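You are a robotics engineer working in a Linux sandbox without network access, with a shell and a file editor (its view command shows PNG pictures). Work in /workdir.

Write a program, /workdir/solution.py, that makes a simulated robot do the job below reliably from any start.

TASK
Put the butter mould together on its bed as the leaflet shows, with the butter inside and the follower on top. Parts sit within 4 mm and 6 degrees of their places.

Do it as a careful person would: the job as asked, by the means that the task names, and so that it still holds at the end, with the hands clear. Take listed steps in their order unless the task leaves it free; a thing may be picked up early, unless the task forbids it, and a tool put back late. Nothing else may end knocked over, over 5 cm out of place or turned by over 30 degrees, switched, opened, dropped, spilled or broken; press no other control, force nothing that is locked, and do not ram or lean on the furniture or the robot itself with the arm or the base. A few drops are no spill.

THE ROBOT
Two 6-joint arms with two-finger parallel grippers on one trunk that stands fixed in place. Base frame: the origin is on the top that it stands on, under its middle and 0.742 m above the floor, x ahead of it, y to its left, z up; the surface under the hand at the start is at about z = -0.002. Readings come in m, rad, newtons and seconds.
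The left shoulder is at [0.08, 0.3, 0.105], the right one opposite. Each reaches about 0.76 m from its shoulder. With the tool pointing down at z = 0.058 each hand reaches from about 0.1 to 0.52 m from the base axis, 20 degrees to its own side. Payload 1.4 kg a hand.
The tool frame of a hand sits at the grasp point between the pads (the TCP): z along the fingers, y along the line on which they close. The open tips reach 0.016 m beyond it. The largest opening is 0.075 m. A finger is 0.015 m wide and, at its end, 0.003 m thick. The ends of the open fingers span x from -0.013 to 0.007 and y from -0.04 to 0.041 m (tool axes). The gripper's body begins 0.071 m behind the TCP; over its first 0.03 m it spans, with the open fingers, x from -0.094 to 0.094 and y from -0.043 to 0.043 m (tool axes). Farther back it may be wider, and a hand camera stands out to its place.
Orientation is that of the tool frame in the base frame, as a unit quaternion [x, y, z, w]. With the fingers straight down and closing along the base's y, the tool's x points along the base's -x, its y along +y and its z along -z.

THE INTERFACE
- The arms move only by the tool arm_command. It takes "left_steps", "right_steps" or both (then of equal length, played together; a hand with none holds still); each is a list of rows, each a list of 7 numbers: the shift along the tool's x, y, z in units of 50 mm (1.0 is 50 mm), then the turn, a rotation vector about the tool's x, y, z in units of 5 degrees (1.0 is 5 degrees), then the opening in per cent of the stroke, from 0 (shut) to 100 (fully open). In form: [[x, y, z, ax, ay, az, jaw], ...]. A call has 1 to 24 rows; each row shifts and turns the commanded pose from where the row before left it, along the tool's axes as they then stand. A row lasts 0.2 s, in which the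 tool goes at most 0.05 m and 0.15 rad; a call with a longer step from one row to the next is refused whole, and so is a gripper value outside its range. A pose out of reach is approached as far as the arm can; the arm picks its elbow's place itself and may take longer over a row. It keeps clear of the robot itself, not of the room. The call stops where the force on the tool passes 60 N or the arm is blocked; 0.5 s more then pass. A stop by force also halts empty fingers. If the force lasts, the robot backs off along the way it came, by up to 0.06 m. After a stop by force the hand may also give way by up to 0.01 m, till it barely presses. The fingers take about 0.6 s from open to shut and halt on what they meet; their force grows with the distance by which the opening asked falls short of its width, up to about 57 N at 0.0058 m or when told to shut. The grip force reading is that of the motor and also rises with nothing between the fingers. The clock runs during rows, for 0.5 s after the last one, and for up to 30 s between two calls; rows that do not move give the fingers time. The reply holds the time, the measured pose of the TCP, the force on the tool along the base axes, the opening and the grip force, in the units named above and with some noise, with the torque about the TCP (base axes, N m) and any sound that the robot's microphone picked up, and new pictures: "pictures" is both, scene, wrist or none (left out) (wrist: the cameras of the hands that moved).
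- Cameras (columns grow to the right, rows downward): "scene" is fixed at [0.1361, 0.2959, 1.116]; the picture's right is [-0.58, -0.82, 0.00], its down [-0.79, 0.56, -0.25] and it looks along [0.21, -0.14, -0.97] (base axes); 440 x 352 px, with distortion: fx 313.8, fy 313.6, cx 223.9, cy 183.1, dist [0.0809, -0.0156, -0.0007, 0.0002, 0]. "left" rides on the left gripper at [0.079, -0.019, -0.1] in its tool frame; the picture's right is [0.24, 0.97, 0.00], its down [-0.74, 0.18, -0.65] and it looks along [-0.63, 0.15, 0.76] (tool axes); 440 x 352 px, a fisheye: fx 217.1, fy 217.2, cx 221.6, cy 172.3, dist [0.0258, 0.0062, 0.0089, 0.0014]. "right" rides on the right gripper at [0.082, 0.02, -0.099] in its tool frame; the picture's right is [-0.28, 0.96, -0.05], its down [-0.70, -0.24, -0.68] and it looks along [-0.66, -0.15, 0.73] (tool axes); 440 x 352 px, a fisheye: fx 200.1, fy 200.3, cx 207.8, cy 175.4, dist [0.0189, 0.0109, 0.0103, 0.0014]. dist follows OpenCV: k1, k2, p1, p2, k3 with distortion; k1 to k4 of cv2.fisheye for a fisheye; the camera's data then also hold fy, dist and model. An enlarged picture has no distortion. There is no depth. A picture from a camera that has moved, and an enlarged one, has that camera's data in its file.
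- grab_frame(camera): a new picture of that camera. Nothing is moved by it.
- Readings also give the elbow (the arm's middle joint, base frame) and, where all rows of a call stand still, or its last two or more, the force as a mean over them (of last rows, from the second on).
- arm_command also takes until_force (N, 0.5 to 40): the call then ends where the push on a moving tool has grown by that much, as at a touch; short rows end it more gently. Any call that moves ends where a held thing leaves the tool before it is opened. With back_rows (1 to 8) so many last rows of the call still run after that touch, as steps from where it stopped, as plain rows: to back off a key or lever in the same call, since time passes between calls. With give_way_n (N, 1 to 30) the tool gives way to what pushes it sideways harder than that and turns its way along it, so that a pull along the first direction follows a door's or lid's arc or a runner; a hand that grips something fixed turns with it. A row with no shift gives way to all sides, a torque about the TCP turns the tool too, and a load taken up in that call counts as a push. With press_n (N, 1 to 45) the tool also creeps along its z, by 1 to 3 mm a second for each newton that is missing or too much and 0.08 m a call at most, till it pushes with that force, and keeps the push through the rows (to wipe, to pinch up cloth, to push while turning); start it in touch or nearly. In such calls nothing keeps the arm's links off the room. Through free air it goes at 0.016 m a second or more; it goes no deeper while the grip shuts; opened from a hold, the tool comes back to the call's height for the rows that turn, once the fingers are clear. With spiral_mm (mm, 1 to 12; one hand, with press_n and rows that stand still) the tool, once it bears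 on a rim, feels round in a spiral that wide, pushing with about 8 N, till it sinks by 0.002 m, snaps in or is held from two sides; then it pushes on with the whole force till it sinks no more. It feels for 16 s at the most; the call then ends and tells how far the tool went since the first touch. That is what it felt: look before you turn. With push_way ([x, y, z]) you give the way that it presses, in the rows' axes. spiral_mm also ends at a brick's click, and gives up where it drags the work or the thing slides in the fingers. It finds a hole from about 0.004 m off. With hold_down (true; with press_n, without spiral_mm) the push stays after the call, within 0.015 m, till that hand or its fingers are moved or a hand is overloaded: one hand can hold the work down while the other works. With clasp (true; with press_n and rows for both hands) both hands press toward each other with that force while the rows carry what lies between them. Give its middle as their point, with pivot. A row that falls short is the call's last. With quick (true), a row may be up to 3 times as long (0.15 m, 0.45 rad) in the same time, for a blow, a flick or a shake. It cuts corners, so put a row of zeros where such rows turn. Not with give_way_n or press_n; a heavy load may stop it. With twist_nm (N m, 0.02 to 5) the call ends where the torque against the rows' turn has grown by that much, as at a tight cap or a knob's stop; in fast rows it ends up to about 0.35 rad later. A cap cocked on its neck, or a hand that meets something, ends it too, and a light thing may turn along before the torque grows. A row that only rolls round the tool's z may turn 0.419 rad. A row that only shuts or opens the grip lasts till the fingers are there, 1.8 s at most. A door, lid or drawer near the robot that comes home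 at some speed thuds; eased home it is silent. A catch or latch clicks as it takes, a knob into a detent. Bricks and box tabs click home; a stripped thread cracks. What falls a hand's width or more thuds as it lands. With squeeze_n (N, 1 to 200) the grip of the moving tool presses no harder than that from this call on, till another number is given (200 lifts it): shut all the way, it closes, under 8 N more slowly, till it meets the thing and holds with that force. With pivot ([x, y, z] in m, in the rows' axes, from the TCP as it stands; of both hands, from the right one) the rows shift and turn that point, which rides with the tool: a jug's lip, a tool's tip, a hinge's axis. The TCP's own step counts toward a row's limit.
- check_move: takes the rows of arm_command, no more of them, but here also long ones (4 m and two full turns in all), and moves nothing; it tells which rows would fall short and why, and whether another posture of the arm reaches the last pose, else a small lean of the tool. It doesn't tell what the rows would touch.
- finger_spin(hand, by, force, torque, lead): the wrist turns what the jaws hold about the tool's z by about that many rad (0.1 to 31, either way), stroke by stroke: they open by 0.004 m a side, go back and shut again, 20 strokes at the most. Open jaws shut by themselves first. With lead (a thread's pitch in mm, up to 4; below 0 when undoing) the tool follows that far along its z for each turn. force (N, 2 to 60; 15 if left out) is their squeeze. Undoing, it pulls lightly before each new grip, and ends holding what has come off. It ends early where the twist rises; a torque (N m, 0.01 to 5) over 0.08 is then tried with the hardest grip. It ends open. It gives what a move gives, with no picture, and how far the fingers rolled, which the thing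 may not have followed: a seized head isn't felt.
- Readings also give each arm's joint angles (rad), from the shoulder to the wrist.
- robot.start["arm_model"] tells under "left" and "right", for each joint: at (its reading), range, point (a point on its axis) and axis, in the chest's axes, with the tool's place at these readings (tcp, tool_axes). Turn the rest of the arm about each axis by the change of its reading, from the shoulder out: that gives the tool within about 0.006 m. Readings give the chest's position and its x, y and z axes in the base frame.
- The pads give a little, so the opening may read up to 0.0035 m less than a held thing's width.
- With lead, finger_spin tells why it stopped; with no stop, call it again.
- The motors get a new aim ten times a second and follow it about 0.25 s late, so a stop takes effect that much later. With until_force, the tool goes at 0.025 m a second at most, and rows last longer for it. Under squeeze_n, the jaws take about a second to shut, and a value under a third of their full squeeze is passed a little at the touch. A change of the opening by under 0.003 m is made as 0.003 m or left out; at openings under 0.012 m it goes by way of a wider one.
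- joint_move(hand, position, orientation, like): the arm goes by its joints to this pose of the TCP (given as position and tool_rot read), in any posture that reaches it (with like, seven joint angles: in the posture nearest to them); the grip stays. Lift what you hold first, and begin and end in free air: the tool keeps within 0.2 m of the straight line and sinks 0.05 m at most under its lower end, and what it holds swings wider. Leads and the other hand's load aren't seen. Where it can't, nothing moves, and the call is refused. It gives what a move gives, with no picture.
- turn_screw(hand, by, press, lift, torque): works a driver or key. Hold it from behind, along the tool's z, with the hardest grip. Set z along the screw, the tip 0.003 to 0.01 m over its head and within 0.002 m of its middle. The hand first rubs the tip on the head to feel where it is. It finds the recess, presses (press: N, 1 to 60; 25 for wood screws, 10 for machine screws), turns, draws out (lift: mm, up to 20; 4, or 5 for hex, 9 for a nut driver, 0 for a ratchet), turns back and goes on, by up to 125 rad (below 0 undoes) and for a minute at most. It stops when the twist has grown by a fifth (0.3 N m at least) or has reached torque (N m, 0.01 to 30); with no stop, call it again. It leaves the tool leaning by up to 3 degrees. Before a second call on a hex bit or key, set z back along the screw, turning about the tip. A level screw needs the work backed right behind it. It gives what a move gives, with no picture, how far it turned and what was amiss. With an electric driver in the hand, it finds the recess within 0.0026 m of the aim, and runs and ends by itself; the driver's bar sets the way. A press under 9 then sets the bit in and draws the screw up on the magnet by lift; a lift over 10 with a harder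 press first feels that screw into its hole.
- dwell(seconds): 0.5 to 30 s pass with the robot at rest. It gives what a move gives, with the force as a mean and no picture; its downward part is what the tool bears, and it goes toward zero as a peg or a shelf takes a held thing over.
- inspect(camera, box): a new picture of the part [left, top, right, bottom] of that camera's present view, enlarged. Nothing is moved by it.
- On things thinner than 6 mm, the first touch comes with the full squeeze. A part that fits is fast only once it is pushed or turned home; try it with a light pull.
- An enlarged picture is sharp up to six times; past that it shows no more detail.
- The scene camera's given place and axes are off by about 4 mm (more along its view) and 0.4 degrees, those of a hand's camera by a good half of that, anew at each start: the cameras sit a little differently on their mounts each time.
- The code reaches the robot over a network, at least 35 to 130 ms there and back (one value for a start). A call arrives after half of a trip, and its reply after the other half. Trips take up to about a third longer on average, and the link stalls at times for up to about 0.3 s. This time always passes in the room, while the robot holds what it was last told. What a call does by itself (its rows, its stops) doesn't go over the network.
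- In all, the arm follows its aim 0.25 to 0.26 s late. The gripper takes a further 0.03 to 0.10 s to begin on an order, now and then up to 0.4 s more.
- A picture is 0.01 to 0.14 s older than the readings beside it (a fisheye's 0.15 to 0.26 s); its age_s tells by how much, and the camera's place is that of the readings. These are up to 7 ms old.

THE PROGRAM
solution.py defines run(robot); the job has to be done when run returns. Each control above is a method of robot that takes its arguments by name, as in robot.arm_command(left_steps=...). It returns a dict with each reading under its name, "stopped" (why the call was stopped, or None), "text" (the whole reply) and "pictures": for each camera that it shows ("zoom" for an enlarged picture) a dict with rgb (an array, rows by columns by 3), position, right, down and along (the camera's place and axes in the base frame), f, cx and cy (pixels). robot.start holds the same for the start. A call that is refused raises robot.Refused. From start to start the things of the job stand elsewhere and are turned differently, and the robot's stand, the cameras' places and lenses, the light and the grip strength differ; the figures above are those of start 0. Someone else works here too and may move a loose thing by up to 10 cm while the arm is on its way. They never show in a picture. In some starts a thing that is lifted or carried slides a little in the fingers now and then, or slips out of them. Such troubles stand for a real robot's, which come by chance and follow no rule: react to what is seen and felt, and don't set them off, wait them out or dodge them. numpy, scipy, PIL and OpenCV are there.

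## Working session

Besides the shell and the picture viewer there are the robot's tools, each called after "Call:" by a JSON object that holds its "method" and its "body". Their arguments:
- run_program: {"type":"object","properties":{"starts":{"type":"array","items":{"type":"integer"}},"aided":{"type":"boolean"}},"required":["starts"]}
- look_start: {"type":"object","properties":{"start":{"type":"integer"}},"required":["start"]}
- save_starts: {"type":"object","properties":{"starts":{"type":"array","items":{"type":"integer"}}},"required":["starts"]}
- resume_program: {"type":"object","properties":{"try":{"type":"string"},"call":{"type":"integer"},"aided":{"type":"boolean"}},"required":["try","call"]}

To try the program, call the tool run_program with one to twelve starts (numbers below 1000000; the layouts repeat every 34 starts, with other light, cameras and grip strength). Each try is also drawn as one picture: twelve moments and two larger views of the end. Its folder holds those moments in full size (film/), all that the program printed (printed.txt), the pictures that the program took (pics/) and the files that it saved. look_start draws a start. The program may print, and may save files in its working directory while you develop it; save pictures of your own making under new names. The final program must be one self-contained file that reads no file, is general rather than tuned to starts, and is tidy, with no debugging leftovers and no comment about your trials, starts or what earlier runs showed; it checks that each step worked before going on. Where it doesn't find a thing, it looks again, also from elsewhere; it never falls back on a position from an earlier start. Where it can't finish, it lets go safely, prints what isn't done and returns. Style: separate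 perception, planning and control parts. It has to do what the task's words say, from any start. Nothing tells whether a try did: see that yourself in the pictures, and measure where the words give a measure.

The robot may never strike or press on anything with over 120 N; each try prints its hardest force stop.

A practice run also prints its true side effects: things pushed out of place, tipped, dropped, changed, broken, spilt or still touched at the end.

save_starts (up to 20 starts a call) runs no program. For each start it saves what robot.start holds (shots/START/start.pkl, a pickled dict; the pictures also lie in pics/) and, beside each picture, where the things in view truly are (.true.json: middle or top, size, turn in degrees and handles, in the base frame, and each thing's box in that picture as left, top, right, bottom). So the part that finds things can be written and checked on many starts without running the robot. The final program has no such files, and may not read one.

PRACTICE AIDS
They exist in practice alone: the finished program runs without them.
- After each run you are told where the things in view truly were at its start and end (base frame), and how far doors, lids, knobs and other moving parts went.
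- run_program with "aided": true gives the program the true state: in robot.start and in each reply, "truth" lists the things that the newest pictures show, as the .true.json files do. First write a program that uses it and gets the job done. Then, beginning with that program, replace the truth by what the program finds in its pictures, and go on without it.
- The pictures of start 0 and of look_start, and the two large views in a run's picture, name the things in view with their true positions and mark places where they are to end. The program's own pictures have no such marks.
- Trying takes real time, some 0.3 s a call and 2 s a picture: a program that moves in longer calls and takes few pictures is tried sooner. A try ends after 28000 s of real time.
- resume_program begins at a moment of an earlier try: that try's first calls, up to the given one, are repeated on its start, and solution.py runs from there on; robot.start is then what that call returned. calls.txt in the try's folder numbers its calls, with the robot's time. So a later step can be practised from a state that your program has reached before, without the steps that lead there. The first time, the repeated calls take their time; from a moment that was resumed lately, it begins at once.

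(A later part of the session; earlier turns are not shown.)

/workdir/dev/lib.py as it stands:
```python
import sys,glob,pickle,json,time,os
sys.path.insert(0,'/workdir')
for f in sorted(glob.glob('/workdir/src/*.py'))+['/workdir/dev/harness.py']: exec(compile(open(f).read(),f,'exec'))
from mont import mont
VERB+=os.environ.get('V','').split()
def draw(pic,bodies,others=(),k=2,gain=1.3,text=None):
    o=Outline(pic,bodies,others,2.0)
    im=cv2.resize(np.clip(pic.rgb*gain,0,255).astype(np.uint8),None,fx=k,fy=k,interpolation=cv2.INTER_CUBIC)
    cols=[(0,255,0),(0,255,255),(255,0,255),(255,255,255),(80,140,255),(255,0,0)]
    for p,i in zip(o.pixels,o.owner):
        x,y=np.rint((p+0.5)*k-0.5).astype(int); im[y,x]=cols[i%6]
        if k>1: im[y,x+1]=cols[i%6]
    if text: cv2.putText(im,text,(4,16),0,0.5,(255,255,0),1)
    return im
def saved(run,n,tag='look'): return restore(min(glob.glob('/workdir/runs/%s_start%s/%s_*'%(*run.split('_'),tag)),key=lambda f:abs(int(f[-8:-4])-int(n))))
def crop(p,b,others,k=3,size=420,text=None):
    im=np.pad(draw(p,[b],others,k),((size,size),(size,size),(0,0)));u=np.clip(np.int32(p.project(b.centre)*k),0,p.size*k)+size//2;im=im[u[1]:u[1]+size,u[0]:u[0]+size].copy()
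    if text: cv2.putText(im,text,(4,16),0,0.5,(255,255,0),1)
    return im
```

```bash
cd /workdir && sed -n 150,215p src/b_shapes.py; cat src/e_search.py
```

```text
        if len(aimed) and len(solids):
            bounds = []
            for side, pick in ((front, np.minimum), (~front, np.maximum)):
                side = side & np.isin(self.owners, solids)
                slopes = (self.planes[side, :3] / -height[side, None]).astype(np.float32)
                bounds.append(pick.reduceat(slopes @ rays[aimed].T.astype(np.float32),
                                            np.searchsorted(self.owners[side], solids)))
            hits = np.where(bounds[0] > np.maximum(bounds[1], 0), bounds[0], 0)
            near[aimed], material[aimed] = hits.max(0), self.materials[solids[hits.argmax(0)]]
        return near, material

    @functools.cache
    def aspects(self, ways=200, count=32):
        """Directions all round, the size seen from each, and points: in the silhouette, on edges, and on along those."""
        up, angles = np.linspace(-1, 1, 2 * ways + 1)[1::2], np.arange(ways) * 2.39996
        ways = np.column_stack([np.sqrt(1 - up ** 2) * np.cos(angles), np.sqrt(1 - up ** 2) * np.sin(angles), up])
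        disc = np.sqrt(np.linspace(0, 1, 900)) * np.exp(2.39996j * np.arange(900)) * self.radius
        sizes, points = [], []
        for way in ways:
            eye, across = self.centre + 0.5 * way, unit(np.cross(way, UP))
            rays = self.centre + np.outer(disc.real, across) + np.outer(disc.imag, np.cross(way, across)) - eye
            near = self.cast(eye, rays)[0]
            fill = eye + rays[near > 0] / near[near > 0, None]
            edges, tangents = self.edges(eye)
            lengths = np.cumsum(norm(np.cross(tangents, way)) * (self.cast(eye, edges - eye)[0] < 1.002))
            shares = (np.arange(count) + 0.5) / count
            some = np.searchsorted(lengths, shares * lengths[-1])
            sizes.append(len(fill))
            points.append([fill[(shares * len(fill)).astype(int)], edges[some], edges[some] + 0.5 * MM * tangents[some]])
        return ways, np.array(sizes) / max(sizes), np.array(points)


def about(centre, size):
    return centre - size / 2, centre + size / 2


class Frame:
    """A pose that rides on another one, or stands in the world; doubt is its covariance."""

    def __init__(self, local=None, parent=None):
        self.local, self.parent = np.eye(4) if local is None else local, parent
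        self.doubt = np.zeros((6, 6))

    @property
    def world(self):
        return self.local if self.parent is None else self.parent.world @ self.local

    def lineage(self):
        return [self] + (self.parent.lineage() if self.parent else [])

    def attach(self, parent):
        self.local = self.world if parent is None else inverse(parent.world) @ self.world
        self.parent = parent


class Body(Frame):
    """A shape at a pose; misses counts the looks in a row that have not shown it where it should be."""

    misses = 0

    def __init__(self, kind, shape, local=None, parent=None):
        super().__init__(local, parent)
        self.kind, self.shape = kind, shape

    @property
    def centre(self):


def likeness(tints, hue, ground=None):
    """From 1 for a tint, counted from the table's, that suits the hue, to -1 for one that does not.

    ground tells how well each tint suits what would be seen otherwise; by default that is the table.
    """
    if ground is None:
        ground = 2.5 - 0.5 * norm(tints / TINT_SPREADS[TABLE]) ** 2
    return np.tanh(0.6 * (hue.suits(tints) - np.maximum(ground, -4.5))).astype(np.float32)


class TopView:
    """A picture laid flat on the table's plane, in which things are sought by colour and silhouette."""

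    STEP = 1.25 * MM

    def __init__(self, picture, level, low, high):
        self.picture, self.level, self.low, self.eye = picture, level, np.array(low, float), picture.eye
        cells = np.ceil((np.array(high) - low) / (4 * self.STEP)).astype(int)
        grid = np.stack(np.meshgrid(*(low[i] + (np.arange(cells[i]) + 0.5) * 4 * self.STEP for i in (0, 1)), level), -1)[:, :, 0]
        pixels = picture.project(grid)
        shown = picture.shows(pixels)
        shown[shown] = cast(picture.robot, self.eye, grid[shown] - self.eye)[0] < 1
        self.shown = np.kron(shown, np.ones((4, 4), bool))
        self.tints = tint(sample(picture.smooth, cv2.resize(pixels, None, fx=4, fy=4)))
        picture.table = self.commonest(self.tints[2::4, 2::4][shown])
        self.tints -= picture.table

    @staticmethod
    def commonest(tints):
        middle = np.median(tints, 0) if len(tints) else np.zeros(3)
        for _ in range(12):
            weights = np.exp(-0.5 * (((tints - middle) / (0.3, 0.1, 0.06)) ** 2).sum(1))
            middle = (weights @ tints + 1e-9 * middle) / (weights.sum() + 1e-9)
        return middle

    def bare(self, points):
        """The share of bare table round each point."""
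        plain = (norm((self.tints + (0.12, 0, 0)) / (0.38, 0.16, 0.09)) < 1) & self.shown
        return sample(np.pad(cv2.blur(np.float32(plain), (12, 12)), 1), (points - self.low) / self.STEP + 0.5)

    def paint(self, canvas, body, value, low, step):
        for hull in body.shape.hulls:
            rays = apply(body.world, hull) - self.eye
            drop = self.level - self.eye[2]
            flat = self.eye[:2] + rays[:, :2] * (drop / np.minimum(rays[:, 2:], 0.1 * drop))
            cv2.fillConvexPoly(canvas, cv2.convexHull(np.int32(((flat - low) / step - 0.5) * 8)), value, shift=3)

    def guesses(self, bodies, known, count):
        """The likeliest poses of bodies[0], on which the other bodies ride, as (score, pose)."""
        first, shape = bodies[0], bodies[0].shape
        coarse = int(np.clip(np.sort(np.ptp(shape.corners, axis=0))[1] / (17 * self.STEP), 1, 8))
        step, corner = coarse * self.STEP, self.low - (coarse - 1) * self.STEP / 2
        free = self.shown[::coarse, ::coarse].astype(np.uint8)
        for body in known:
            self.paint(free, body, 0, corner, step)
        free = cv2.erode(free, np.ones((3, 3), np.uint8), iterations=2 // coarse)
        maps = {material: likeness(self.tints[::coarse, ::coarse], Hue(material)) * free
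                for material in {body.shape.materials[0] for body in bodies}}
        blobs = cv2.morphologyEx(np.uint8(np.max(list(maps.values()), 0) > 0), cv2.MORPH_OPEN, np.ones((3, 3), np.uint8))
        reach = int(shape.radius / step) + 2
        density = cv2.blur(blobs.astype(np.float32), (reach, reach)) * blobs
        saved, found = first.local, []
        for _ in range(25):
            _, most, _, seed = cv2.minMaxLoc(density)
            if most < 0.1:
                break
            cv2.circle(density, seed, int(1.5 * reach), 0, -1)
            spot = np.append(corner + (np.array(seed) + 0.5) * step, self.level)
            found += self.match(bodies, spot, seed, maps, reach, step)
        first.local = saved
        return sorted(found, key=lambda guess: -guess[0])[:count]

    def match(self, bodies, spot, seed, maps, reach, step):
        """Slides the silhouette, in many headings, round a seed; gives the best two."""
        bodies[0].local = shift(*spot)
        top = max(apply(body.world, body.shape.corners)[:, 2].max() for body in bodies) - self.level
        smear = (spot - self.eye)[:2] * top / max(self.eye[2] - self.level - top, 0.3 * top) / 2
        smear = np.rint(np.clip(smear / step, -2 * reach, 2 * reach))
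        size, slack = 2 * (reach + np.abs(smear).astype(int)) + 11, int(1.8 * reach)
        start = np.array(seed) + smear - size // 2 - slack
        windows = {material: cv2.warpAffine(values, np.column_stack([np.eye(2), -start]), tuple(size + 2 * slack))
                   for material, values in maps.items()}
        found = []
        for angle in np.arange(0, 360, 12) * DEG:
            bodies[0].local = shift(*spot) @ turn(z=angle)
            canvas = np.zeros(size[::-1], np.uint8)
            for body in bodies:
                self.paint(canvas, body, int(body.shape.materials[0]), spot[:2] + (smear - size / 2) * step, step)
            rim = (cv2.dilate(canvas, np.ones((7, 7), np.uint8)) > 0) & (canvas == 0)
            scores = sum(cv2.matchTemplate(window, np.float32(0.65 * (canvas == material) / max((canvas > 0).sum(), 1)
                                                              - 0.35 * rim / max(rim.sum(), 1) / len(windows)), cv2.TM_CCORR)
                         for material, window in windows.items())
            _, score, _, at = cv2.minMaxLoc(scores)
            found.append((score, shift(*((np.array(at) - slack) * step)) @ bodies[0].local))
        best = max(range(len(found)), key=lambda i: found[i][0])
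        other = max((found[(best + k) % len(found)] for k in range(4, len(found) - 3)), key=lambda guess: guess[0])
        return [found[best], other]


class Clues:
    """Coarse maps of a picture: how near the known things are, and the colours and edges that they leave over."""

    TIMES, DIRECTIONS = 3, 12

    def __init__(self, picture, bodies):
        self.picture, self.lens, self.bodies = picture, picture.reduced(self.TIMES), bodies
        size, block = tuple(self.lens.size), np.ones((3, 3), np.uint8)
        self.rays = self.lens.rays(np.stack(np.meshgrid(*(np.arange(0.5, n, 2) for n in size)), -1))
        self.near = np.where(self.lens.valid, cv2.dilate(self.nearness(picture.robot), block, iterations=2), 999)
        self.tints = tint(picture.smooth) - np.float32(picture.table)
        self.ground = picture.ground = 2.5 - 0.5 * norm(self.tints / TINT_SPREADS[TABLE]) ** 2
        level = cv2.blur(picture.smooth, (9, 9)) + 10
        dx, dy = ((cv2.Sobel(picture.smooth, -1, *way) / 8 / level) @ TINT_AXES.T for way in ((1, 0), (0, 1)))
        xx, xy, yy = (cv2.resize((a * b).sum(2), size, interpolation=cv2.INTER_AREA) for a, b in ((dx, dx), (dx, dy), (dy, dy)))
        strength, angle = np.hypot(xx - yy, 2 * xy) ** 0.5, np.arctan2(2 * xy, xx - yy) / 2
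        merit = np.clip(strength - 0.008, 0, None) / (strength + 0.025)
        edges = [cv2.GaussianBlur(cv2.dilate(merit * np.sin(angle - k * np.pi / self.DIRECTIONS) ** 16, block), (0, 0), 0.8)
                 for k in range(self.DIRECTIONS)]
        self.edges = np.array([layer - cv2.blur(layer, (15, 15)) / 2 - 0.08 for layer in edges])
        self.noted, self.colour = [], None

    def nearness(self, bodies):
        near = cast(bodies, self.lens.eye, self.rays.reshape(-1, 3))[0].reshape(self.rays.shape[:2])
        return cv2.resize(np.float32(near), tuple(self.lens.size), interpolation=cv2.INTER_NEAREST)

    def direction(self, along):
        return np.rint(np.arctan2(along[..., 1], along[..., 0]) / np.pi * self.DIRECTIONS).astype(int) % self.DIRECTIONS

    def discount(self, body):
        """Takes note of a thing that hides others, and whose own colour and edges are no clues."""
        near, block = self.nearness([body]), np.ones((5, 5), np.uint8)
        own = cv2.resize(cv2.dilate(np.uint8(near > self.near), block), tuple(self.picture.size)) > 0
        self.near = np.maximum(self.near, near)
        self.noted.append(body)
        if own.any():
            suits = 0.0 if body.kind == "leaflet" else body.shape.hue.suits(self.tints[own], np.median(self.tints[own], 0))
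            self.ground[own] = np.maximum(self.ground[own], suits)
            outline, drawn = Outline(self.lens, [body], self.bodies, 2.0), np.zeros(self.edges.shape, bool)
            drawn[(self.direction(outline.along), *np.rint(outline.pixels.T[::-1]).astype(int))] = True
            drawn = ndimage.maximum_filter(drawn, (3, 7, 7), mode="wrap")
            self.edges[drawn] = np.minimum(self.edges[drawn], 0.03)

    def tune(self, shape, distance):
        """Gets ready for a shape; patches of its colour that are far too long for it do not count."""
        for body in [body for body in self.bodies if body not in self.noted]:
            self.discount(body)
        like = likeness(self.tints, shape.hue, self.ground)
        self.colour = cv2.resize(np.maximum(like, like / 2), tuple(self.lens.size), interpolation=cv2.INTER_AREA)
        _, labels, boxes, _ = cv2.connectedComponentsWithStats(cv2.erode(np.uint8(self.colour > 0), np.ones((3, 3), np.uint8)))
        huge = np.uint8(norm(boxes[:, 2:4]) * distance / self.lens.focal[0] > 2 * shape.radius + 0.16)[labels] * (labels > 0)
        self.colour[cv2.dilate(huge, np.ones((5, 5), np.uint8)) > 0] = 0

    def find(self, points):
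        """The points' pixels, the same as indices to the maps, and whether they are in sight."""
        pixels = self.lens.project(points)
        at = tuple(np.clip(np.rint(pixels[..., i]), 0, self.lens.size[i] - 1).astype(int) for i in (1, 0))
        return pixels, at, (norm(points - self.lens.eye) - 5 * MM) * self.near[at] < 1

    def scores(self, shape, poses):
        """How much of the picture a shape would account for at each of many poses."""
        ways, sizes, points = shape.aspects()
        aspect = (np.einsum("nj,nji->ni", self.lens.eye - poses[:, :3, 3], poses[:, :3, :3]) @ ways.T).argmax(1)
        pixels, (rows, columns), seen = self.find(points[aspect] @ poses[:, None, :3, :3].swapaxes(2, 3) + poses[:, None, None, :3, 3])
        fill = self.colour[rows[:, 0], columns[:, 0]] * seen[:, 0]
        outline = self.edges[self.direction(pixels[:, 2] - pixels[:, 1]), rows[:, 1], columns[:, 1]] * seen[:, 1]
        return fill.mean(1) * sizes[aspect] + 2.5 * outline.mean(1) * sizes[aspect] ** 0.5


class Relief:
    """The heights of the table and of all that is known to be on it."""

    STEP, LOW, CELLS = 2.5 * MM, np.array([-0.3, -0.9]), (560, 720)

    def __init__(self, bodies, level):
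        self.heights = np.full(self.CELLS, level, np.float32)
        for body in bodies:
            points = apply(body.world, dots(body.shape, 1.5 * self.STEP, 1 if abs(body.world[2, 2]) > 0.95 else None))
            np.maximum.at(self.heights, self.cells(points), points[:, 2])
        self.heights = ndimage.minimum_filter(ndimage.maximum_filter(self.heights, 3), 5)

    def cells(self, points):
        return tuple(np.clip((points[..., i] - self.LOW[i]) / self.STEP, 0, self.CELLS[i] - 1).astype(int) for i in (0, 1))

    def under(self, points):
        return self.heights[self.cells(points)]

    def hover(self, points, poses):
        """How far each pose could sink till one of its points touches."""
        placed = points @ poses[:, :3, :3].swapaxes(1, 2) + poses[:, None, :3, 3]
        return (placed[..., 2] - self.under(placed)).min(1)

    def settle(self, shape, poses, random):
        """Lets the poses sink onto what is under them, and tip where that is uneven."""
        points = dots(shape)
        poses[:, 2, 3] -= self.hover(points, poses)
        high = np.flatnonzero((points @ poses[:, 2, :3].T + poses[:, 2, 3]).min(0) > self.heights[0, 0] + 2 * MM)
        for width in np.geomspace(0.2, 0.04, 14) if len(high) else ():
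            tipped = jiggled(poses[high], shape.centre, random, 0, (width, width, 0))
            tipped[:, 2, 3] -= self.hover(points, tipped)
            lower = (tipped - poses[high])[:, 2] @ (*shape.centre, 1) < 0
            poses[high[lower]] = tipped[lower]
        return poses


def jiggled(poses, centre, random, shifts, turns):
    """The poses shifted, and turned about one of their points, by chance amounts along the world's axes."""
    out = poses.copy()
    out[:, :3, :3] = Rotation.from_rotvec(random.normal(size=(len(poses), 3)) * turns).as_matrix() @ poses[:, :3, :3]
    out[:, :3, 3] += (poses - out)[:, :3, :3] @ centre + random.normal(size=(len(poses), 3)) * shifts
    return out


def dragnet(shape, rests, clues, relief, places, random, count=8):
    """Breeds poses of a shape, resting anyhow near any of the places, that suit all the pictures at once."""
    places = np.column_stack([places, relief.under(places) + random.uniform(0.2, 1, len(places)) * np.ptp(shape.corners, axis=0).min()])
    colour = sum(clue.colour[at] * seen for clue in clues for _, at, seen in [clue.find(places)])
    weights = np.clip(colour, 0, 1.5) ** 2 + 1e-6
    patch = np.unique(np.floor(places[:, :2] / 0.1) @ (1, 100), return_inverse=True)[1]
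    weights /= np.sqrt(np.bincount(patch, weights)[patch] + 5)
    seeds = places[np.append(random.choice(len(places), 9000, p=weights / weights.sum()), np.arange(5000))]
    poses, points = np.array(rests)[random.integers(len(rests), size=len(seeds))], dots(shape)
    poses[:, :3] = axis_turns(2, random.uniform(0, 2 * np.pi, len(seeds))) @ poses[:, :3]
    poses[:, :3, 3] = seeds - np.einsum("nij,nj->ni", poses[:, :3, :3], random.choice(points, (len(seeds), 3)).mean(1))
    fresh, poses, scores = relief.settle(shape, poses, random), poses[:0], np.zeros(0)
    for width, kept in zip(np.geomspace(1, 0.2, 12), np.geomspace(300, count, 12).round().astype(int)):
        afloat = np.maximum(np.abs(relief.hover(points, fresh)) / MM - 3, 0) * 0.06
        poses, scores = np.vstack([poses, fresh]), np.append(scores, sum(clue.scores(shape, fresh) for clue in clues) - afloat)
        order = np.argsort(-scores)[:2500]
        spans = np.einsum("nij,j,nkj->nik", poses[order, :3, :3], points.std(0), poses[order, :3, :3]).reshape(-1, 9)
        marks = np.hstack([poses[order, :3] @ (*shape.centre, 1), poses[order, :3, :3] @ (shape.corners.mean(0) - shape.centre), spans])
        free, best = np.ones(len(order), bool), []
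        while free.any() and len(best) < kept:
            best.append(order[free.argmax()])
            free &= norm((marks - marks[free.argmax()]) * np.repeat((0.3 + 0.5 * width, 1, 1), (3, 3, 9))) > 0.01
        poses, scores, litter = poses[best], scores[best], 1500 // kept + 5
        reach = width * random.random((litter * len(poses), 1))
        fresh = jiggled(np.repeat(poses, litter, 0), shape.centre, random, reach * (0.008, 0.008, 0.003),
                        reach * (0.6, 0.6, 1) * 0.012 / shape.radius)
    return list(zip(scores, poses))


def colour_match(picture, body, others):
    """How well the body's colour fills its silhouette and no more (-1 to 1), the share of it that shows, and the tints there."""
    pixels = picture.project(apply(body.world, body.shape.corners))
    size = np.ptp(pixels, axis=0)
    step = max(np.sqrt(size.prod()) / 50, 1.0)
    grid = np.stack(np.meshgrid(*(pixels[:, i].min() + np.arange(-4, size[i] / step + 5) * step for i in (0, 1))), -1)
    rays = picture.rays(grid.reshape(-1, 2))
    own, (near, _, which) = cast([body], picture.eye, rays)[0], cast(others + picture.robot, picture.eye, rays)
    inside, shown = (own > 0).reshape(grid.shape[:2]), picture.shows(grid)
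    seen = (own > near).reshape(inside.shape) & shown
    rim = ndimage.binary_dilation(inside, iterations=4) & ~ndimage.binary_dilation(inside) & shown
    rim, unsure = rim & (which < 0).reshape(inside.shape), 0.3 * (rim & (which >= 0).reshape(inside.shape)).sum()
    tints = tint(sample(picture.smooth, grid)) - picture.table
    like = likeness(tints, body.shape.hue, None if picture.ground is None else sample(picture.ground, grid))
    if body.kind == "butter" and picture.ground is not None and norm(picture.eye - body.centre) > 0.22:      # unlike wood, it is plain
        heights = (picture.eye[2] + rays[:, 2] / np.maximum(own, 0.01)).reshape(inside.shape)
        top = ndimage.binary_erosion(seen & (heights > body.centre[2] + 0.018), iterations=3)
        if top.sum() > 30: debug("top", tints[top].std(0), tints[top].mean(0))
        if top.sum() > 30 and tints[top, 0].std() > 0.07:
            like[seen] = -1
    score = 0.6 * like[seen].sum() / (seen.sum() + 1) - 0.4 * (like[rim].sum() - 0.5 * unsure) / (rim.sum() + unsure + 1)
    return score, seen.sum() / (inside.sum() + 1), tints[seen]


class Calibration:
    """Learns where one hand truly is when its motors give a certain reading.

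    The error, a twist of the tool, is linear in unknown joint offsets, sags and a misplaced foot.
    What these leave over is taken to be alike in like postures: a Gaussian process.
    """

    MASSES = np.array([1.2, 0.6, 0.4, 0.6])     # kg at elbow, wrist pitch, wrist yaw and palm
    PLAY = np.array([2.2, 0.6, 0.8, 1.0, 1.3, 1.7]) / 1000

    def __init__(self, kin):
        self.kin, self.seen, self.rows, self.values = kin, [], [], np.zeros(0)
        self.gram = np.zeros((0, 0))

    def features(self, read, load):
        q = self.kin.solve(read)
        jacobian, points = self.kin.jacobian(q), self.kin.chain(q + 1e-4 * np.eye(7, 6))
        heights = np.column_stack([points[0][:, 1:, 2], (points[1] @ (-0.044, 0, -0.09, 1))[:, 2]]) @ self.MASSES
        weight, payload = (heights[:6] - heights[6]) / 1e-4, load * read[2, :3] @ jacobian[:3]
        soft = np.array([0, 1, 1.5, 4, 4, 4]) * 2 * DEG
        linear = np.column_stack([jacobian * 2 * DEG, jacobian * soft * weight, jacobian * soft * payload,
                                  carry(inverse(read) @ shift(*self.kin.foot)) @ np.sqrt(spread(6, 0.6)),
                                  np.append((read[:3, 3] - self.kin.foot) @ read[:3, :3], (0, 0, 0)) * 0.008,
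                                  np.sqrt(spread(1.5, 0.4))])
        jitter = (jacobian * self.PLAY ** 2) @ jacobian.T + spread(0.2, 0.05)
        return q, linear, np.column_stack([jacobian * 0.15 * DEG, np.sqrt(spread(0.5, 0.1))]), jitter

    @staticmethod
    def kernel(a, b):
        return a[1] @ b[1].T + np.exp(-norm(a[0] - b[0]) / 0.8) * a[2] @ b[2].T

    def links(self, features):
        return np.concatenate([np.zeros((0, 6))] + [rows @ self.kernel(old, features) for rows, old in zip(self.rows, self.seen)])

    def error(self, read, load):
        """The expected twist from the reading to the true pose, and its covariance."""
        features = self.features(read, load)
        links = self.links(features)
        gain = self.inverse @ links if len(links) else links
        return gain.T @ self.values, self.kernel(features, features) + features[3] - links.T @ gain

    def learn(self, read, load, true, doubt):
        """Takes in a pose, with its covariance, that a fit has made of the expected one."""
        mean, prior = self.error(read, load)
        root = np.linalg.inv(np.linalg.cholesky(prior))
        left, axes = np.linalg.eigh(root @ doubt @ root.T)
        left, axes = np.maximum(left[left < 0.9], 1e-5), axes.T[left < 0.9] @ root
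        weights = np.sqrt(1 / left - 1)
        rows, features = weights[:, None] * axes, self.features(read, load)
        values = rows @ mean + rows @ (twist_between(read, true) - mean) / (1 - left)
        links = self.links(features) @ rows.T
        own = rows @ (self.kernel(features, features) + features[3]) @ rows.T + np.eye(len(rows))
        self.gram = np.block([[self.gram, links], [links.T, own]])
        self.inverse, self.values = np.linalg.inv(self.gram), np.append(self.values, values)
        self.seen.append(features)
        self.rows.append(rows)
```

```bash
cd /workdir && cat src/g_room.py dev/mem.py dev/harness.py dev/main.py
```

```text
# ======================================================================================
# Planning
# ======================================================================================

WIDEST = 0.075


def shortfall(value, wanted):
    return (np.maximum(wanted - value, 0) / wanted) ** 2


class Room:
    """What one arm has to keep off: table, things, the robot itself, and what lies beyond the work."""

    HEED = 0.04
    BERTHS = dict(robot=0.003, leaflet=-0.015)

    def __init__(self, scene, limb, part=None, neighbour=None):
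        self.limb, self.level = limb, scene.level
        self.bodies = [body for body in scene.bodies + scene.cameras.stand if body is not part]
        self.neighbour = neighbour
        self.shunned = [scene.cameras.stand[i] for i in (HANDS.index(limb.hand), 2)] + scene.of_kind("leaflet")
        work = np.concatenate([apply(body.world, body.shape.corners) for body in scene.bodies if body.kind != "leaflet"]
                              + [[other.kin.foot + (x, 0, 0) for x in (-0.05, 0.08)] for other in scene.cameras.limbs.values()])
        self.fence = ConvexHull(work[:, :2]).equations
        self.back = scene.bed.local[:3, 1], (work @ scene.bed.local[:3, 1]).max()
        swing = np.arctan2(*(scene.bed.centre - limb.kin.foot)[1::-1])
        read = np.array([(swing, 0.3, 1.7, 1.0, 0, 0), (swing, 0.95, 0.65, 1.1, 0, 0)])      # folded and stretched
        true = limb.kin.solve(np.array([nudged(tool, limb.calibration.error(tool, limb.load)[0]) for tool in limb.kin.forward(read)]))
        self.offsets, self.slacks = read - true, self.slack(true)

    @staticmethod
    def slack(q):
        """How strongly the joint angles answer to a shift of the wrist."""
        return 1 / np.maximum(q[..., 2:3] - Kinematics.FORE_BEND, 0.15)

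    def balls(self, q, opening, cargo=None):
        """Centres and radii of the balls that cover arm, hand and the points of a cargo, for many postures."""
        hand = self.limb.figure.hand_balls(opening)
        if cargo is not None:
            hand = np.vstack([hand, np.pad(cargo, ((0, 0), (0, 1)))])
        tools = self.limb.kin.forward(q)
        centres, radii = self.limb.figure.arm_balls(q)
        centres = np.concatenate([centres, hand[:, :3] @ tools[:, :3, :3].transpose(0, 2, 1) + tools[:, None, :3, 3]], 1)
        return np.float32(centres), np.float32(np.append(radii, hand[:, 3]))

    def outside(self, points):
        return (points[..., :2] @ self.fence[:, :2].T + self.fence[:, 2]).max(-1)

    def clearance(self, q, opening, cargo=None):
        """For each posture the narrowest gap to anything, and a cost for nearing its foot or the leaflet, or leaving the work."""
        centres, radii = self.balls(q, opening, cargo)
        big = np.flatnonzero(radii > 0.013)
        hand = np.append(big[big >= 10], np.arange(10, len(radii), 6))
        own = (norm(centres[:, hand, None] - centres[:, None, :6]) - radii[hand, None] - radii[:6]).min((1, 2))
        gaps = np.minimum(centres[..., 2] - radii - self.level + 0.004, self.HEED)
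        cramped = shortfall(gaps_between(self.shunned, centres[:, hand].reshape(-1, 3)).reshape(len(q), -1) - radii[hand], 0.03).max(1)
        for body in self.bodies:
            blocks = body.shape.blocks
            bounds = apply(body.world, list(itertools.product(*zip(blocks[..., 0].min(0), blocks[..., 1].max(0)))))
            berth, near = self.BERTHS.get(body.kind, 0), np.arange(len(radii)) > 0
            for axis in range(3):
                near = near & (np.abs(centres[..., axis] - bounds[:, axis].mean()) < np.ptp(bounds[:, axis]) / 2 + radii + berth + gaps)
            found = gaps_to(blocks, np.float32(apply(inverse(body.world), centres[near])))
            gaps[near] = np.minimum(gaps[near], found - np.broadcast_to(radii, near.shape)[near] - berth)
        gap = np.minimum(gaps.min(1), own + 0.01)
        if self.neighbour:
            mine = np.append(np.arange(10), hand)
            apart = cdist(centres[:, mine].reshape(-1, 3), self.neighbour[0]) - self.neighbour[1]
            gap = np.minimum(gap, (apart.min(1).reshape(len(q), -1) - radii[mine]).min(1) - 0.015)
        centres, radii = centres[:, big], radii[big]
        out = np.minimum(self.outside(centres) + radii - 0.08, 0.27 + radii - centres[..., 2])
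        out = np.maximum(out, 2 * (centres @ self.back[0] + radii - self.back[1] - 0.11))
        return gap, (np.maximum(out.max(1), 0) / 0.05) ** 2 + 3 * cramped

    def margin(self, q):
        """The angle left before a joint's limit, or before the wrist or the elbow goes slack."""
        share = np.minimum((self.slack(q) - self.slacks[0]) / (self.slacks[1] - self.slacks[0]), 2.5)
        q = q + self.offsets[0] + share * (self.offsets[1] - self.offsets[0])
        return np.minimum(self.limb.kin.margin(q), np.minimum(1.4 - np.abs(q[..., 4]), (q[..., 2] - 0.4) / 3))

    def bulk(self, q, opening, cargo=None):
        """The room that this arm takes in the given postures, for its neighbour to keep off."""
        centres, radii = self.balls(np.array(q), opening, cargo)
        some = (radii > 0.013) | (np.arange(len(radii)) % 5 == 0)
        return centres[:, some].reshape(-1, 3), np.tile(np.maximum(radii[some], 0.015), len(q))

    def path(self, goal, opening, cargo=None):
        """Postures along a short and free way to the goal, bred from bent versions of the straight one."""
        start, random = self.limb.posture, np.random.default_rng(0)
        levers = np.array([0.35, 0.35, 0.3, 0.22, 0.17, 0.08])
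        heed, lowness = (self.HEED, 0) if cargo is None else (0.028, 30)      # a part is carried low

        def postures(bends, count):
            share = (1 - np.cos(np.linspace(0, np.pi, count)))[:, None] / 2
            weights = 4 * share * (1 - share) * np.hstack([(1 - share) ** 3 * 2.5, 4 * share * (1 - share), share ** 3 * 2.5])
            return start + share * (goal - start) + weights @ bends

        def judge(bends, count):
            q = postures(bends, count)
            gap, out = (values.reshape(len(q), -1) for values in self.clearance(q.reshape(-1, 6), opening, cargo))
            steps = norm(np.gradient(q, axis=1) * levers)
            ease = np.minimum(gap[:, [0, -1]].min(1, keepdims=True) - 0.002, 0.004)
            faults = np.maximum(ease - gap, 0) + 0.2 * np.maximum(min(self.margin(q[0, [0, -1]]).min() - 0.01, 0.03) - self.margin(q), 0)
            height = np.maximum(self.limb.kin.forward(q)[..., 2, 3] - 0.07, 0)
            return (steps * (1 + 25 * shortfall(gap, heed) + 3 * out + lowness * height) + 100 * faults).sum(1), faults.any(1)

        count = int(np.clip(norm((goal - start) * levers) / 0.018, 10, 32))
        lifts = [(0, 0, 0), (0, -0.06, 0), (0.25, 0.25, 0.25), (0.4, 0.4, 0.4)]
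        lifts += [np.multiply(form, lift) for form in ((1, 0, 1), (1, 0.5, 1), (1, -0.3, 0), (0, -0.3, 1)) for lift in (0.05, 0.1, 0.2)]
        bends = np.array([np.outer(lift, (0, -1, -0.6, 0.6, 0, 0)) for lift in lifts])
        costs = judge(bends, count)[0]
        for width in (0.15, 0.15, 0.1, 0.1, 0.06, 0.06, 0.03) + (0.5, 0.3, 0.2, 0.1, 0.05) * 4:
            best = np.argsort(costs)[:4]
            fresh = np.repeat(bends[best], 6, 0) + random.normal(size=(24, 3, 6)) * random.random((24, 1, 1)) * width * 0.35 / levers
            bends, costs = np.vstack([bends[best], fresh]), np.append(costs[best], judge(fresh, count)[0])
            if width <= 0.05 and not judge(bends[[costs.argmin()]], 3 * count)[1][0]:
                return postures(bends[costs.argmin()], 60)
        raise Trouble("no free way for the %s arm" % self.limb.hand)

    def lookout(self, points, weights, near, keep_off=None, other_eye=None, inertia=0.15):
        """A free posture from which the hand's camera sees much of the points, and how well it sees each."""
        limb, low, high = self.limb, (-1.7, -0.35, 0.9, -0.2, -1.1, -1.9), (1.7, 1.0, 2.4, 1.45, 1.1, 1.9)
        q = np.vstack([limb.posture, np.random.default_rng(len(limb.calibration.seen)).uniform(low, high, (6000, 6))])
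        tools = limb.kin.forward(q)
        cameras = tools @ limb.figure.mount
        local = (points - cameras[:, None, :3, 3]) @ cameras[:, :3, :3]
        aim, far = unit(local), norm(local)
        seen = (aim[..., 2] > 0.7) & (aim[..., 1] < -0.02) & (aim[..., 1] > -0.62)
        quality = seen * np.minimum(near / far, 1) ** 1.5 * np.clip((cameras[:, None, 2, 3] - points[:, 2]) / far / 0.6, 0, 1)
        worth = quality @ weights / weights.sum() - 0.02 * norm(q - q[0]) - 9 * (tools[:, 2, 3] < 0.14)
        worth[0] += inertia or -1
        blocked = keep_off or self.neighbour
        rough = np.concatenate([limb.kin.chain(q)[0][:, 1:], tools[:, None, :3, 3], cameras[:, None, :3, 3]], 1)
        worth -= 9 * ((cdist(rough.reshape(-1, 3), blocked[0]) - blocked[1]).reshape(len(q), -1).min(1) < 0.08)
        best = np.argsort(-worth)[:250]
        neighbour, self.neighbour = self.neighbour, blocked
        gap, out = self.clearance(q[best], WIDEST)
        self.neighbour = neighbour
        worth[best] -= 20 * shortfall(gap, 0.035) + out
        best = best[np.argsort(-worth[best])[:16]]
        for i in best:
            eye = cameras[i, :3, 3]
            hidden = shaded(eye, points, *blocked) | (cast(self.bodies, eye, points - eye)[0] > 1.02)
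            worth[i] -= (quality[i] * hidden) @ weights / weights.sum()
            quality[i] *= ~hidden
            if other_eye is not None:
                worth[i] -= 0.7 * shaded(other_eye, points, *self.bulk(q[[i]], WIDEST)) @ weights / weights.sum()
        choice = best[worth[best].argmax()]
        debug("lookout", limb.hand, choice, worth[choice], q[choice])
        return q[choice], quality[choice]


def shaded(eye, points, centres, radii):
    """Tells for each point whether one of the balls lies between it and the eye."""
    along = np.clip(unit(points - eye) @ (centres - eye).T, 0, norm(points - eye)[:, None] - 0.03)
    return (norm(unit(points - eye)[:, None] * along[..., None] - (centres - eye)) < radii).any(1)
import resource,tracemalloc,functools
print('bare',rss())
exec(open('/workdir/dev/lib.py').read())
tracemalloc.start();PK={};STK=[]
def wrap_(cls,name):
    f=getattr(cls,name) if cls else globals()[name]
    def g(*a,**k):
        cur,pk=tracemalloc.get_traced_memory()
        if STK: STK[-1]=max(STK[-1],pk)
        tracemalloc.reset_peak();STK.append(0);t=time.time();r=f(*a,**k);pk=max(STK.pop(),tracemalloc.get_traced_memory()[1])
        if STK: STK[-1]=max(STK[-1],pk)
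        key=(cls.__name__ if cls else '')+'.'+name;o=PK.get(key,(0,0,0));PK[key]=(max(o[0],(pk-cur)>>20),max(o[1],pk>>20),o[2]+time.time()-t);return r
    setattr(cls,name,g) if cls else globals().__setitem__(name,g)
for c,ns in ((Scene,'survey find_bed find_holder find_leaflet seek weigh note register measure'),(TopView,'__init__ guesses bare'),(Clues,'__init__ tune scores discount'),(Relief,'settle hover __init__'),(Fit,'search refine'),(None,'dragnet cast rest_spots'),(Room,'lookout path clearance'),(Router,'costs search')):
    for n in ns.split(): wrap_(c,n)
S,P=saved('026_354',0,'survey');print('loaded',rss(),tracemalloc.get_traced_memory()[0]>>20,len(P))
S.survey(P);print('after',rss(),resource.getrusage(0).ru_maxrss>>10);del P
Pl=Planner(S)
for k in ('side','pin'):
    for p in S.of_kind(k): leg=Pl.carry(p,Pl.mould.ways_in(p))
l,r=S.cameras.limbs.values();R=Room(S,l,None,Room(S,r).bulk([r.posture],.07));R.path(R.lookout(*S.blind_spots(),0.27)[0],.07)
for k,v in PK.items(): print(k,'own',v[0],'tot',v[1],'%.1fs'%v[2])
print(rss(),resource.getrusage(0).ru_maxrss>>10)

# ---------------- dev harness ----------------
import glob, pickle, time, os, json, io, traceback, zlib
np.set_printoptions(precision=2,suppress=True,linewidth=200)
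_KITS={}
class _P(pickle.Pickler):
    def persistent_id(s,o):
        if isinstance(o,type) and globals().get(o.__name__) is o and o.__name__ not in('Rotation','ConvexHull'): return ('cls',o.__name__)
        if isinstance(o,Rec): return ('robot',)
        if s.kit is not None:
            if o is s.kit: return ('kit',float(o.scale))
            if isinstance(o,Shape):
                for k,v in s.kit.shapes.items():
                    if v is o: return ('shape',float(s.kit.scale),k)
    def reducer_override(s,o):
        if isinstance(o,Picture):
            d={k:v for k,v in o.__dict__.items() if k!='smooth'}
            return (_PicMaker,(),d)
        return NotImplemented
class _PicMaker:
    def __setstate__(s,d):
        s.__dict__.update(d);s.smooth=cv2.GaussianBlur(s.rgb.astype(np.float32),(0,0),0.7);s.__class__=Picture
class _U(pickle.Unpickler):
    def persistent_load(s,p):
        if p[0]=='cls': return globals()[p[1]]
        if p[0]=='robot': return REC
        if p[1] not in _KITS: _KITS[p[1]]=Kit(p[1])
        return _KITS[p[1]] if p[0]=='kit' else _KITS[p[1]].shapes[p[2]]
def save(path,o,kit=None):
    b=io.BytesIO();p=_P(b);p.kit=kit;p.dump(o);open(path,'wb').write(zlib.compress(b.getvalue(),1))
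Limb.setbacks=[];Shape.hue=Hue(WHITE)
def restore(path):
    return _U(io.BytesIO(zlib.decompress(open(path,'rb').read()))).load()
class Rec:
    def __init__(s,robot,n=0):
        s.r=robot;s.start=robot.start;s.Refused=robot.Refused;s.n=n;s.t=robot.start.get('time',0);s.t0=time.time();s.log=open('log.txt','w',buffering=1);s.truths=[(0,robot.start.get('truth'))];s.k=0;s.wait=0
    def __getattr__(s,name):
        f=getattr(s.r,name)
        def call(**k):
            t=time.time();r=f(**k);s.n+=1;s.wait+=time.time()-t;s.t=r.get('time',s.t);s.last=r
            if r.get('truth'): s.truths.append((s.n,r['truth']))
            if r.get('stopped'): debug('STOPPED',r['stopped'])
            if name=='arm_command' and any(w in r['text'] for w in ('short','reach','clear')): debug('TEXT',r['text'][:400].replace('\n',' | '))
            for key in r:
                if 'sound' in key and r[key]: debug('SOUND',r[key])
            return r
        return call
REC=None;VERB=[];QUIET={'ev','seek','leaf','top'}
def fmt(x):
    if isinstance(x,(float,np.floating)): return '%.2f'%x
    if isinstance(x,np.ndarray) and x.shape==(4,4): return '<%s>'%' '.join('%.1f'%v for v in [*x[:3,3]/MM,*rotvec(x)/DEG])
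    if isinstance(x,(np.ndarray,tuple,list)): return '['+' '.join(fmt(v) for v in x)+']'
    return str(x)
def md(t): return np.asarray(t)/np.array([MM]*3+[DEG]*3)
def debug(tag,*a):
    if REC is None:
        if tag in VERB or 'all' in VERB: print(tag,*map(fmt,a))
    elif tag not in QUIET: print(REC.n,'%.0f'%(time.time()-REC.t0),tag,*map(fmt,a),file=REC.log)
def debug_save(tag,o,kit):
    if REC is not None: save('%s_%04d.pkl'%(tag,REC.n),o,kit)
def report(job):
    S=job.scene;o=[]
    for p in S.bodies:
        seat,out=job.mould.entered(p)
        if seat is not None: a,g=job.mould.offset(p,seat);o.append('%s %.1f/%.1f'%(p.kind[:3],norm(a)/MM,g/DEG))
    debug('END',S.bed.local,S.kit.scale,*o)
def run(robot):
    global REC
    cfg=json.load(open('/workdir/cfg.json'))
    REC=robot=Rec(robot)
    try:
        if cfg.get('resume'):
            job=restore(glob.glob('/workdir/'+cfg['resume'])[0]);REC.n=int(cfg['resume'][-8:-4])
        else:
            job=Job(robot)
            if not cfg.get("nosurvey"): job.hands.survey()
        if cfg.get('hook'): exec(open('/workdir/dev/'+cfg['hook']).read(),dict(globals(),job=job,cfg=cfg))
        for _ in range(cfg.get('steps',job.MOST_STEPS)):
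            debug_save('ck',job,job.scene.kit)
            if cfg.get('until')=='survey' and not (job.scene.missing() and job.looks>0): break
            if cfg.get('until','survey')!='survey' and cfg['until'] not in job.mould.undone(): break
            if REC.n>cfg.get('cap',2200): debug('FAIL','cap');break
            if not job.attempt(): break
    except Exception as e:
        debug('FAIL',traceback.format_exc());print(REC.n,repr(e))
    json.dump(REC.truths,open('truth.json','w'))
    job.finish()
    if job.scene.bed: report(job)
    debug('TIME','real %.0f wait %.0f sim %.0f'%(time.time()-REC.t0,REC.wait,REC.t))
```

```bash
cd /workdir && sed -n 1,270p src/f_scene.py
```

```text
class Stance(Frame):
    """The true tool pose of an arm at one reading, with the camera and the solids that ride on it."""

    def __init__(self, limb, read, opening):
        super().__init__()
        self.limb, self.read, self.opening, self.load = limb, read, opening, limb.load
        self.expect()
        figure = limb.figure
        self.camera = Frame(figure.mount, self)
        links = inverse(self.local) @ figure.link_poses(figure.kin.solve(self.local))
        self.solids = [Body("robot", shape, shift(y=sign * opening / 2), self) for sign, shape in figure.gloves.items()]
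        self.solids += [Body("robot", shape, where, self) for shape, where in zip([figure.PALM, *figure.LINKS], [None, *links])]
        self.bracket = [Body("robot", figure.CAMERA, None, self.camera), Body("robot", figure.stalk, None, self)]

    def expect(self):
        error, self.doubt = self.limb.calibration.error(self.read, self.load)
        self.local = nudged(self.read, error)


class Limb:
    """What is known of one arm."""

    def __init__(self, hand, start):
        self.hand, self.held, self.load, self.width, self.stance = hand, None, 0.0, 0.0, None
        self.figure = Figure(hand, inverse(self.reading(start)) @ Picture.placed(start["pictures"][hand]))
        self.kin, self.calibration = self.figure.kin, Calibration(self.figure.kin)
        self.setbacks = []      # the postures in which steps have failed
        self.update(start)

    def reading(self, reply):
        return pose(Rotation.from_quat(reply[self.hand + "_tool_rot"]).as_matrix(), reply[self.hand + "_position"])

    def update(self, reply):
        read, opening, old = self.reading(reply), reply[self.hand + "_grip_width"], self.stance
        if not old or abs(opening - old.opening) > MM or norm(twist_between(old.read, read) * (1, 1, 1, 0.07, 0.07, 0.07)) > 0.4 * MM:
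            self.stance = Stance(self, read, opening)
        if self.held:
            self.held.parent = self.stance

    @property
    def tool(self):
        return self.stance.local

    @property
    def posture(self):
        return self.kin.solve(self.tool)

    @property
    def cargo(self):
        """Points of the held part in the tool's frame."""
        return apply(self.held.local, dots(self.held.shape)) if self.held else None

    def take(self, part):
        part.attach(self.stance)
        self.held, self.load, self.width = part, Kit.MASSES[part.kind] * (part.shape.mm / MM) ** 3, self.stance.opening

    def still_holds(self):
        return self.stance.opening > max(0.35 * self.width, 2.5 * MM)

    def let_go(self):
        if self.held:
            self.held.attach(None)
        self.held, self.load = None, 0.0

    def reading_for(self, tool):
        """What the motors will read when the tool is truly at this pose."""
        read = tool
        for _ in range(3):
            read = tool @ inverse(nudged(np.eye(4), self.calibration.error(read, self.load)[0]))
        return read


class Cameras:
    """Takes pictures and gives each its place."""

    def __init__(self, robot, limbs):
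        self.robot, self.limbs, self.stand = robot, limbs, robot_stand()
        self.fixed = Frame(Picture.placed(robot.start["pictures"]["scene"]))
        self.fixed.doubt = spread((3, 3, 6), 0.35)
        self.lenses = {name: Picture(data, None) for name, data in robot.start["pictures"].items()}

    def frame(self, name):
        return self.fixed if name == "scene" else self.limbs[name].stance.camera

    def solids(self, name):
        return self.stand + [solid for limb in self.limbs.values()
                             for solid in limb.stance.solids + limb.stance.bracket * (limb.hand != name)]

    def lens(self, name):
        """A picture that serves to tell where things would show."""
        self.lenses[name].frame = self.frame(name)
        return self.lenses[name]

    def whole(self, name):
        return Picture(self.robot.grab_frame(camera=name)["pictures"][name], self.frame(name), self.solids(name))

    def part(self, name, low, high):
        size = self.lenses[name].size
        box = [int(v) for v in (*np.clip(low, 0, size - 30), *np.clip(high, 30, size))]
        try:
            return Picture(self.robot.inspect(camera=name, box=box)["pictures"]["zoom"], self.frame(name), self.solids(name))
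        except self.robot.Refused:
            debug("REFUSED", name, box)
            return self.whole(name)

    def close_up(self, name, points):
        pixels = self.lens(name).project(points)
        middle, half = (pixels.min(0) + pixels.max(0)) / 2, np.clip(np.ptp(pixels, axis=0) / 2 + 8, 32, 110)
        return self.part(name, middle - half, middle + half)

    def close_ups(self, points):
        """A close-up from each camera that has some of the points in sight."""
        pictures = []
        for name in self.lenses:
            lens = self.lens(name)
            shown = lens.shows(lens.project(points))
            if (shown & (cast(self.solids(name), lens.eye, points - lens.eye)[0] < 1)).mean() > 0.15:
                pictures.append(self.close_up(name, points[shown]))
        return pictures

    def mosaic(self, name, points, zoom=3):
        """The whole view, enlarged, and pieced together from sharp parts where it shows the points."""
        data = self.robot.grab_frame(camera=name)["pictures"][name]
        lens, rgb = self.lens(name), cv2.resize(data["rgb"], None, fx=zoom, fy=zoom, interpolation=cv2.INTER_CUBIC)
        pixels = lens.project(points)
        pixels = np.vstack([pixels[lens.shows(pixels)], lens.middle])
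        low, high = np.maximum(pixels.min(0) - 8, 0), np.minimum(pixels.max(0) + 8, lens.size)
        counts = np.ceil((high - low) * zoom / lens.size).astype(int)
        for cell in np.ndindex(*counts):
            a, b = (np.rint(low + (high - low) * (np.array(cell) + k) / counts).astype(int) for k in (0, 1))
            if ((pixels >= a) & (pixels < b)).all(1).sum() < 4:
                continue
            tile = self.part(name, a - 3, b + 3)
            grid = np.stack(np.meshgrid(np.arange(a[0], b[0]), np.arange(a[1], b[1])), -1)
            source = cv2.resize(tile.project(lens.eye + lens.rays(grid)), None, fx=zoom, fy=zoom)
            blurred, sharp = rgb[a[1] * zoom:b[1] * zoom, a[0] * zoom:b[0] * zoom], sample(tile.rgb, source)
            good = tile.shows(source) & np.kron(lens.shows(grid), np.ones((zoom, zoom), bool))
            if good.any():
                blurred[good] = np.clip(sharp[good] * (blurred[good].mean(0) / (sharp[good].mean(0) + 0.01)), 0, 255)
        larger = {key: data[key] * zoom for key in ("f", "fy", "cx", "cy") if key in data}
        return Picture(dict(data, rgb=rgb, **larger), self.frame(name), self.solids(name))

    def measure_mount(self, name):
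        """Finds a hand camera's true place from where it sees its own fingers."""
        stance, figure = self.limbs[name].stance, self.limbs[name].figure
        fingers = [Body("finger", shape, shift(y=sign * stance.opening / 2), stance) for sign, shape in figure.fingers.items()]
        picture = self.close_up(name, np.concatenate([apply(finger.world, finger.shape.corners) for finger in fingers]))
        picture.robot = []
        fit = Fit([picture], fingers, [], {stance.camera: spread((1.5, 1.5, 3), 0.12)}).search().refine()
        if fit.support()[0] < 0.35:
            fit.undo()
        figure.mount = stance.camera.local


def level_doubt(body, shifts, turns):
    """The covariance of a body's pose from deviations of its middle along and about the world's axes."""
    into = carry(inverse(body.world) @ shift(*body.centre))
    return into @ spread(shifts, turns) @ into.T


def area(centre, radius, level):
    """A grid of points on and above a round patch of the table."""
    steps = np.linspace(-radius, radius, 27)
    return np.array([(centre[0] + x, centre[1] + y, level + z)
                     for x in steps for y in steps for z in (0, 0.06) if np.hypot(x, y) <= radius])


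class Scene:
    """Where everything is. The world frame is the base frame, pinned to the bolted-down bed."""

    WORK_MIDDLE, WORK_RADIUS = np.array([0.33, 0.0]), 0.62
    CELL = 0.01
    LOOSE = ("butter", "follower", "block", "bar", "bar", "pin", "pin")

    def __init__(self, cameras):
        self.cameras, self.level = cameras, -0.004
        self.kit, self.bed, self.holder, self.bodies = Kit(1.0), None, None, []
        self.cells = np.stack(np.meshgrid(np.arange(-10, 90), np.arange(-70, 70)), -1) * self.CELL
        self.bare = np.zeros(self.cells.shape[:2], np.float32)
        self.interest = np.zeros(self.bare.shape)       # how likely it is that something missing lies there
        self.region = np.zeros(self.bare.shape)         # the same before any look
        self.lost, self.random = [], np.random.default_rng(0)

    def of_kind(self, kind):
        return [body for body in self.bodies if body.kind == kind]

    def top_view(self, picture, centre=WORK_MIDDLE, radius=WORK_RADIUS):
        return TopView(picture, self.level, np.maximum(centre[:2] - radius, (-0.12, -1)), centre[:2] + radius)

    def is_bare(self, points):
        """Tells for each point whether a camera has seen the bare table under it."""
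        return sample(self.bare, (points[..., :2] - self.cells[0, 0]) / self.CELL) > 0.6

    def sight_bed(self, picture):
        """The pose, as seen in one picture, of a bed of standard size."""
        bed, best = self.kit.body("bed"), (0.3, None, None)
        for _, guess in self.top_view(picture).guesses([bed], [], 4):
            for degrees in (0, 180):
                bed.local = guess @ self.kit.at(degrees=degrees)
                sight = np.append(apply(inverse(bed.local), picture.eye), (0, 0, 0)) * 0.045
                fit = Fit([picture], [bed], [], {bed: spread(6, (2, 2, 4)) + np.outer(sight, sight)})
                support, count = fit.search(1000).search().refine().support()
                if count > 150 and support > best[0]:
                    best = support, bed.local, fit.covariance(bed)
        return best

    def find_bed(self, pictures):
        """Finds the bed's place and the kit's size, and by the bed the cameras' true places."""
        sights = [(picture, *self.sight_bed(picture)) for picture in pictures]
        sights = sorted([sight for sight in sights if sight[2] is not None], key=lambda sight: -sight[1])
        if not sights:
            return False
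        first = sights[0][2]
        sights = [sight for sight in sights if norm(twist_between(first, sight[2]) * (5, 5, 0, 5, 5, 5)) < 1]

        def placed(values):
            return shift(*values[:2], values[2] + 22 * MM * values[4]) @ turn(z=values[3])

        def scaled(picture, seen, scale):
            return pose(seen[:3, :3], picture.eye + scale * (seen[:3, 3] - picture.eye))

        def misfit(values):
            out = [(values[2] - self.level) / 0.005, (values[4] - 1) / 0.05]
            for picture, _, seen, doubt in sights:
                mover = picture.frame.lineage()[-1]
                into = carry(inverse(seen) @ mover.world)
                root = np.linalg.cholesky(into @ mover.doubt @ into.T + 4 * doubt)
                out += list(np.linalg.solve(root, twist_between(placed(values), scaled(picture, seen, values[4]))))
            return out

        values = optimize.least_squares(misfit, [*first[:2, 3], self.level, heading(first), 1.0], loss="soft_l1", f_scale=2).x
        self.level, self.kit = values[2], Kit(values[4])
        self.bed = self.kit.body("bed", placed(values))
        self.bodies.append(self.bed)
        away = (self.cells - values[:2]) @ self.bed.local[:2, :2] - (0, 0.04)
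        self.interest, self.region = (np.exp(-((away / size) ** 4).sum(-1)) for size in ((0.48, 0.3), (0.55, 0.36)))
        self.region *= self.region > 0.15
        for picture, _, seen, _ in sights:
            self.register(picture, self.bed.local @ inverse(scaled(picture, seen, values[4])) @ picture.frame.lineage()[-1].local)
        return True

    def register(self, picture, guess=None):
        """Corrects a camera's place by the things whose places are known."""
        mover = picture.frame.lineage()[-1]
        if isinstance(mover, Stance):
            mover.expect()
        fit = Fit([picture], self.marks(), self.bodies, {mover: mover.doubt})
        if guess is None:
            fit.search(1500).search()
        else:
            mover.local = guess
        support, count = fit.resume().refine().support()
        if support < 0.25 or count < 60:
            fit.undo()
            return False
        self.trust(fit, mover)
        return True

    def marks(self):
        return [body for body in self.bodies if body.kind != "leaflet" and not isinstance(body.parent, Stance)]

    @staticmethod
    def trust(fit, mover):
        mover.doubt = fit.covariance(mover)
        if isinstance(mover, Stance):
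            mover.limb.calibration.learn(mover.read, mover.load, mover.local, mover.doubt)

    def find_holder(self, pictures):
```

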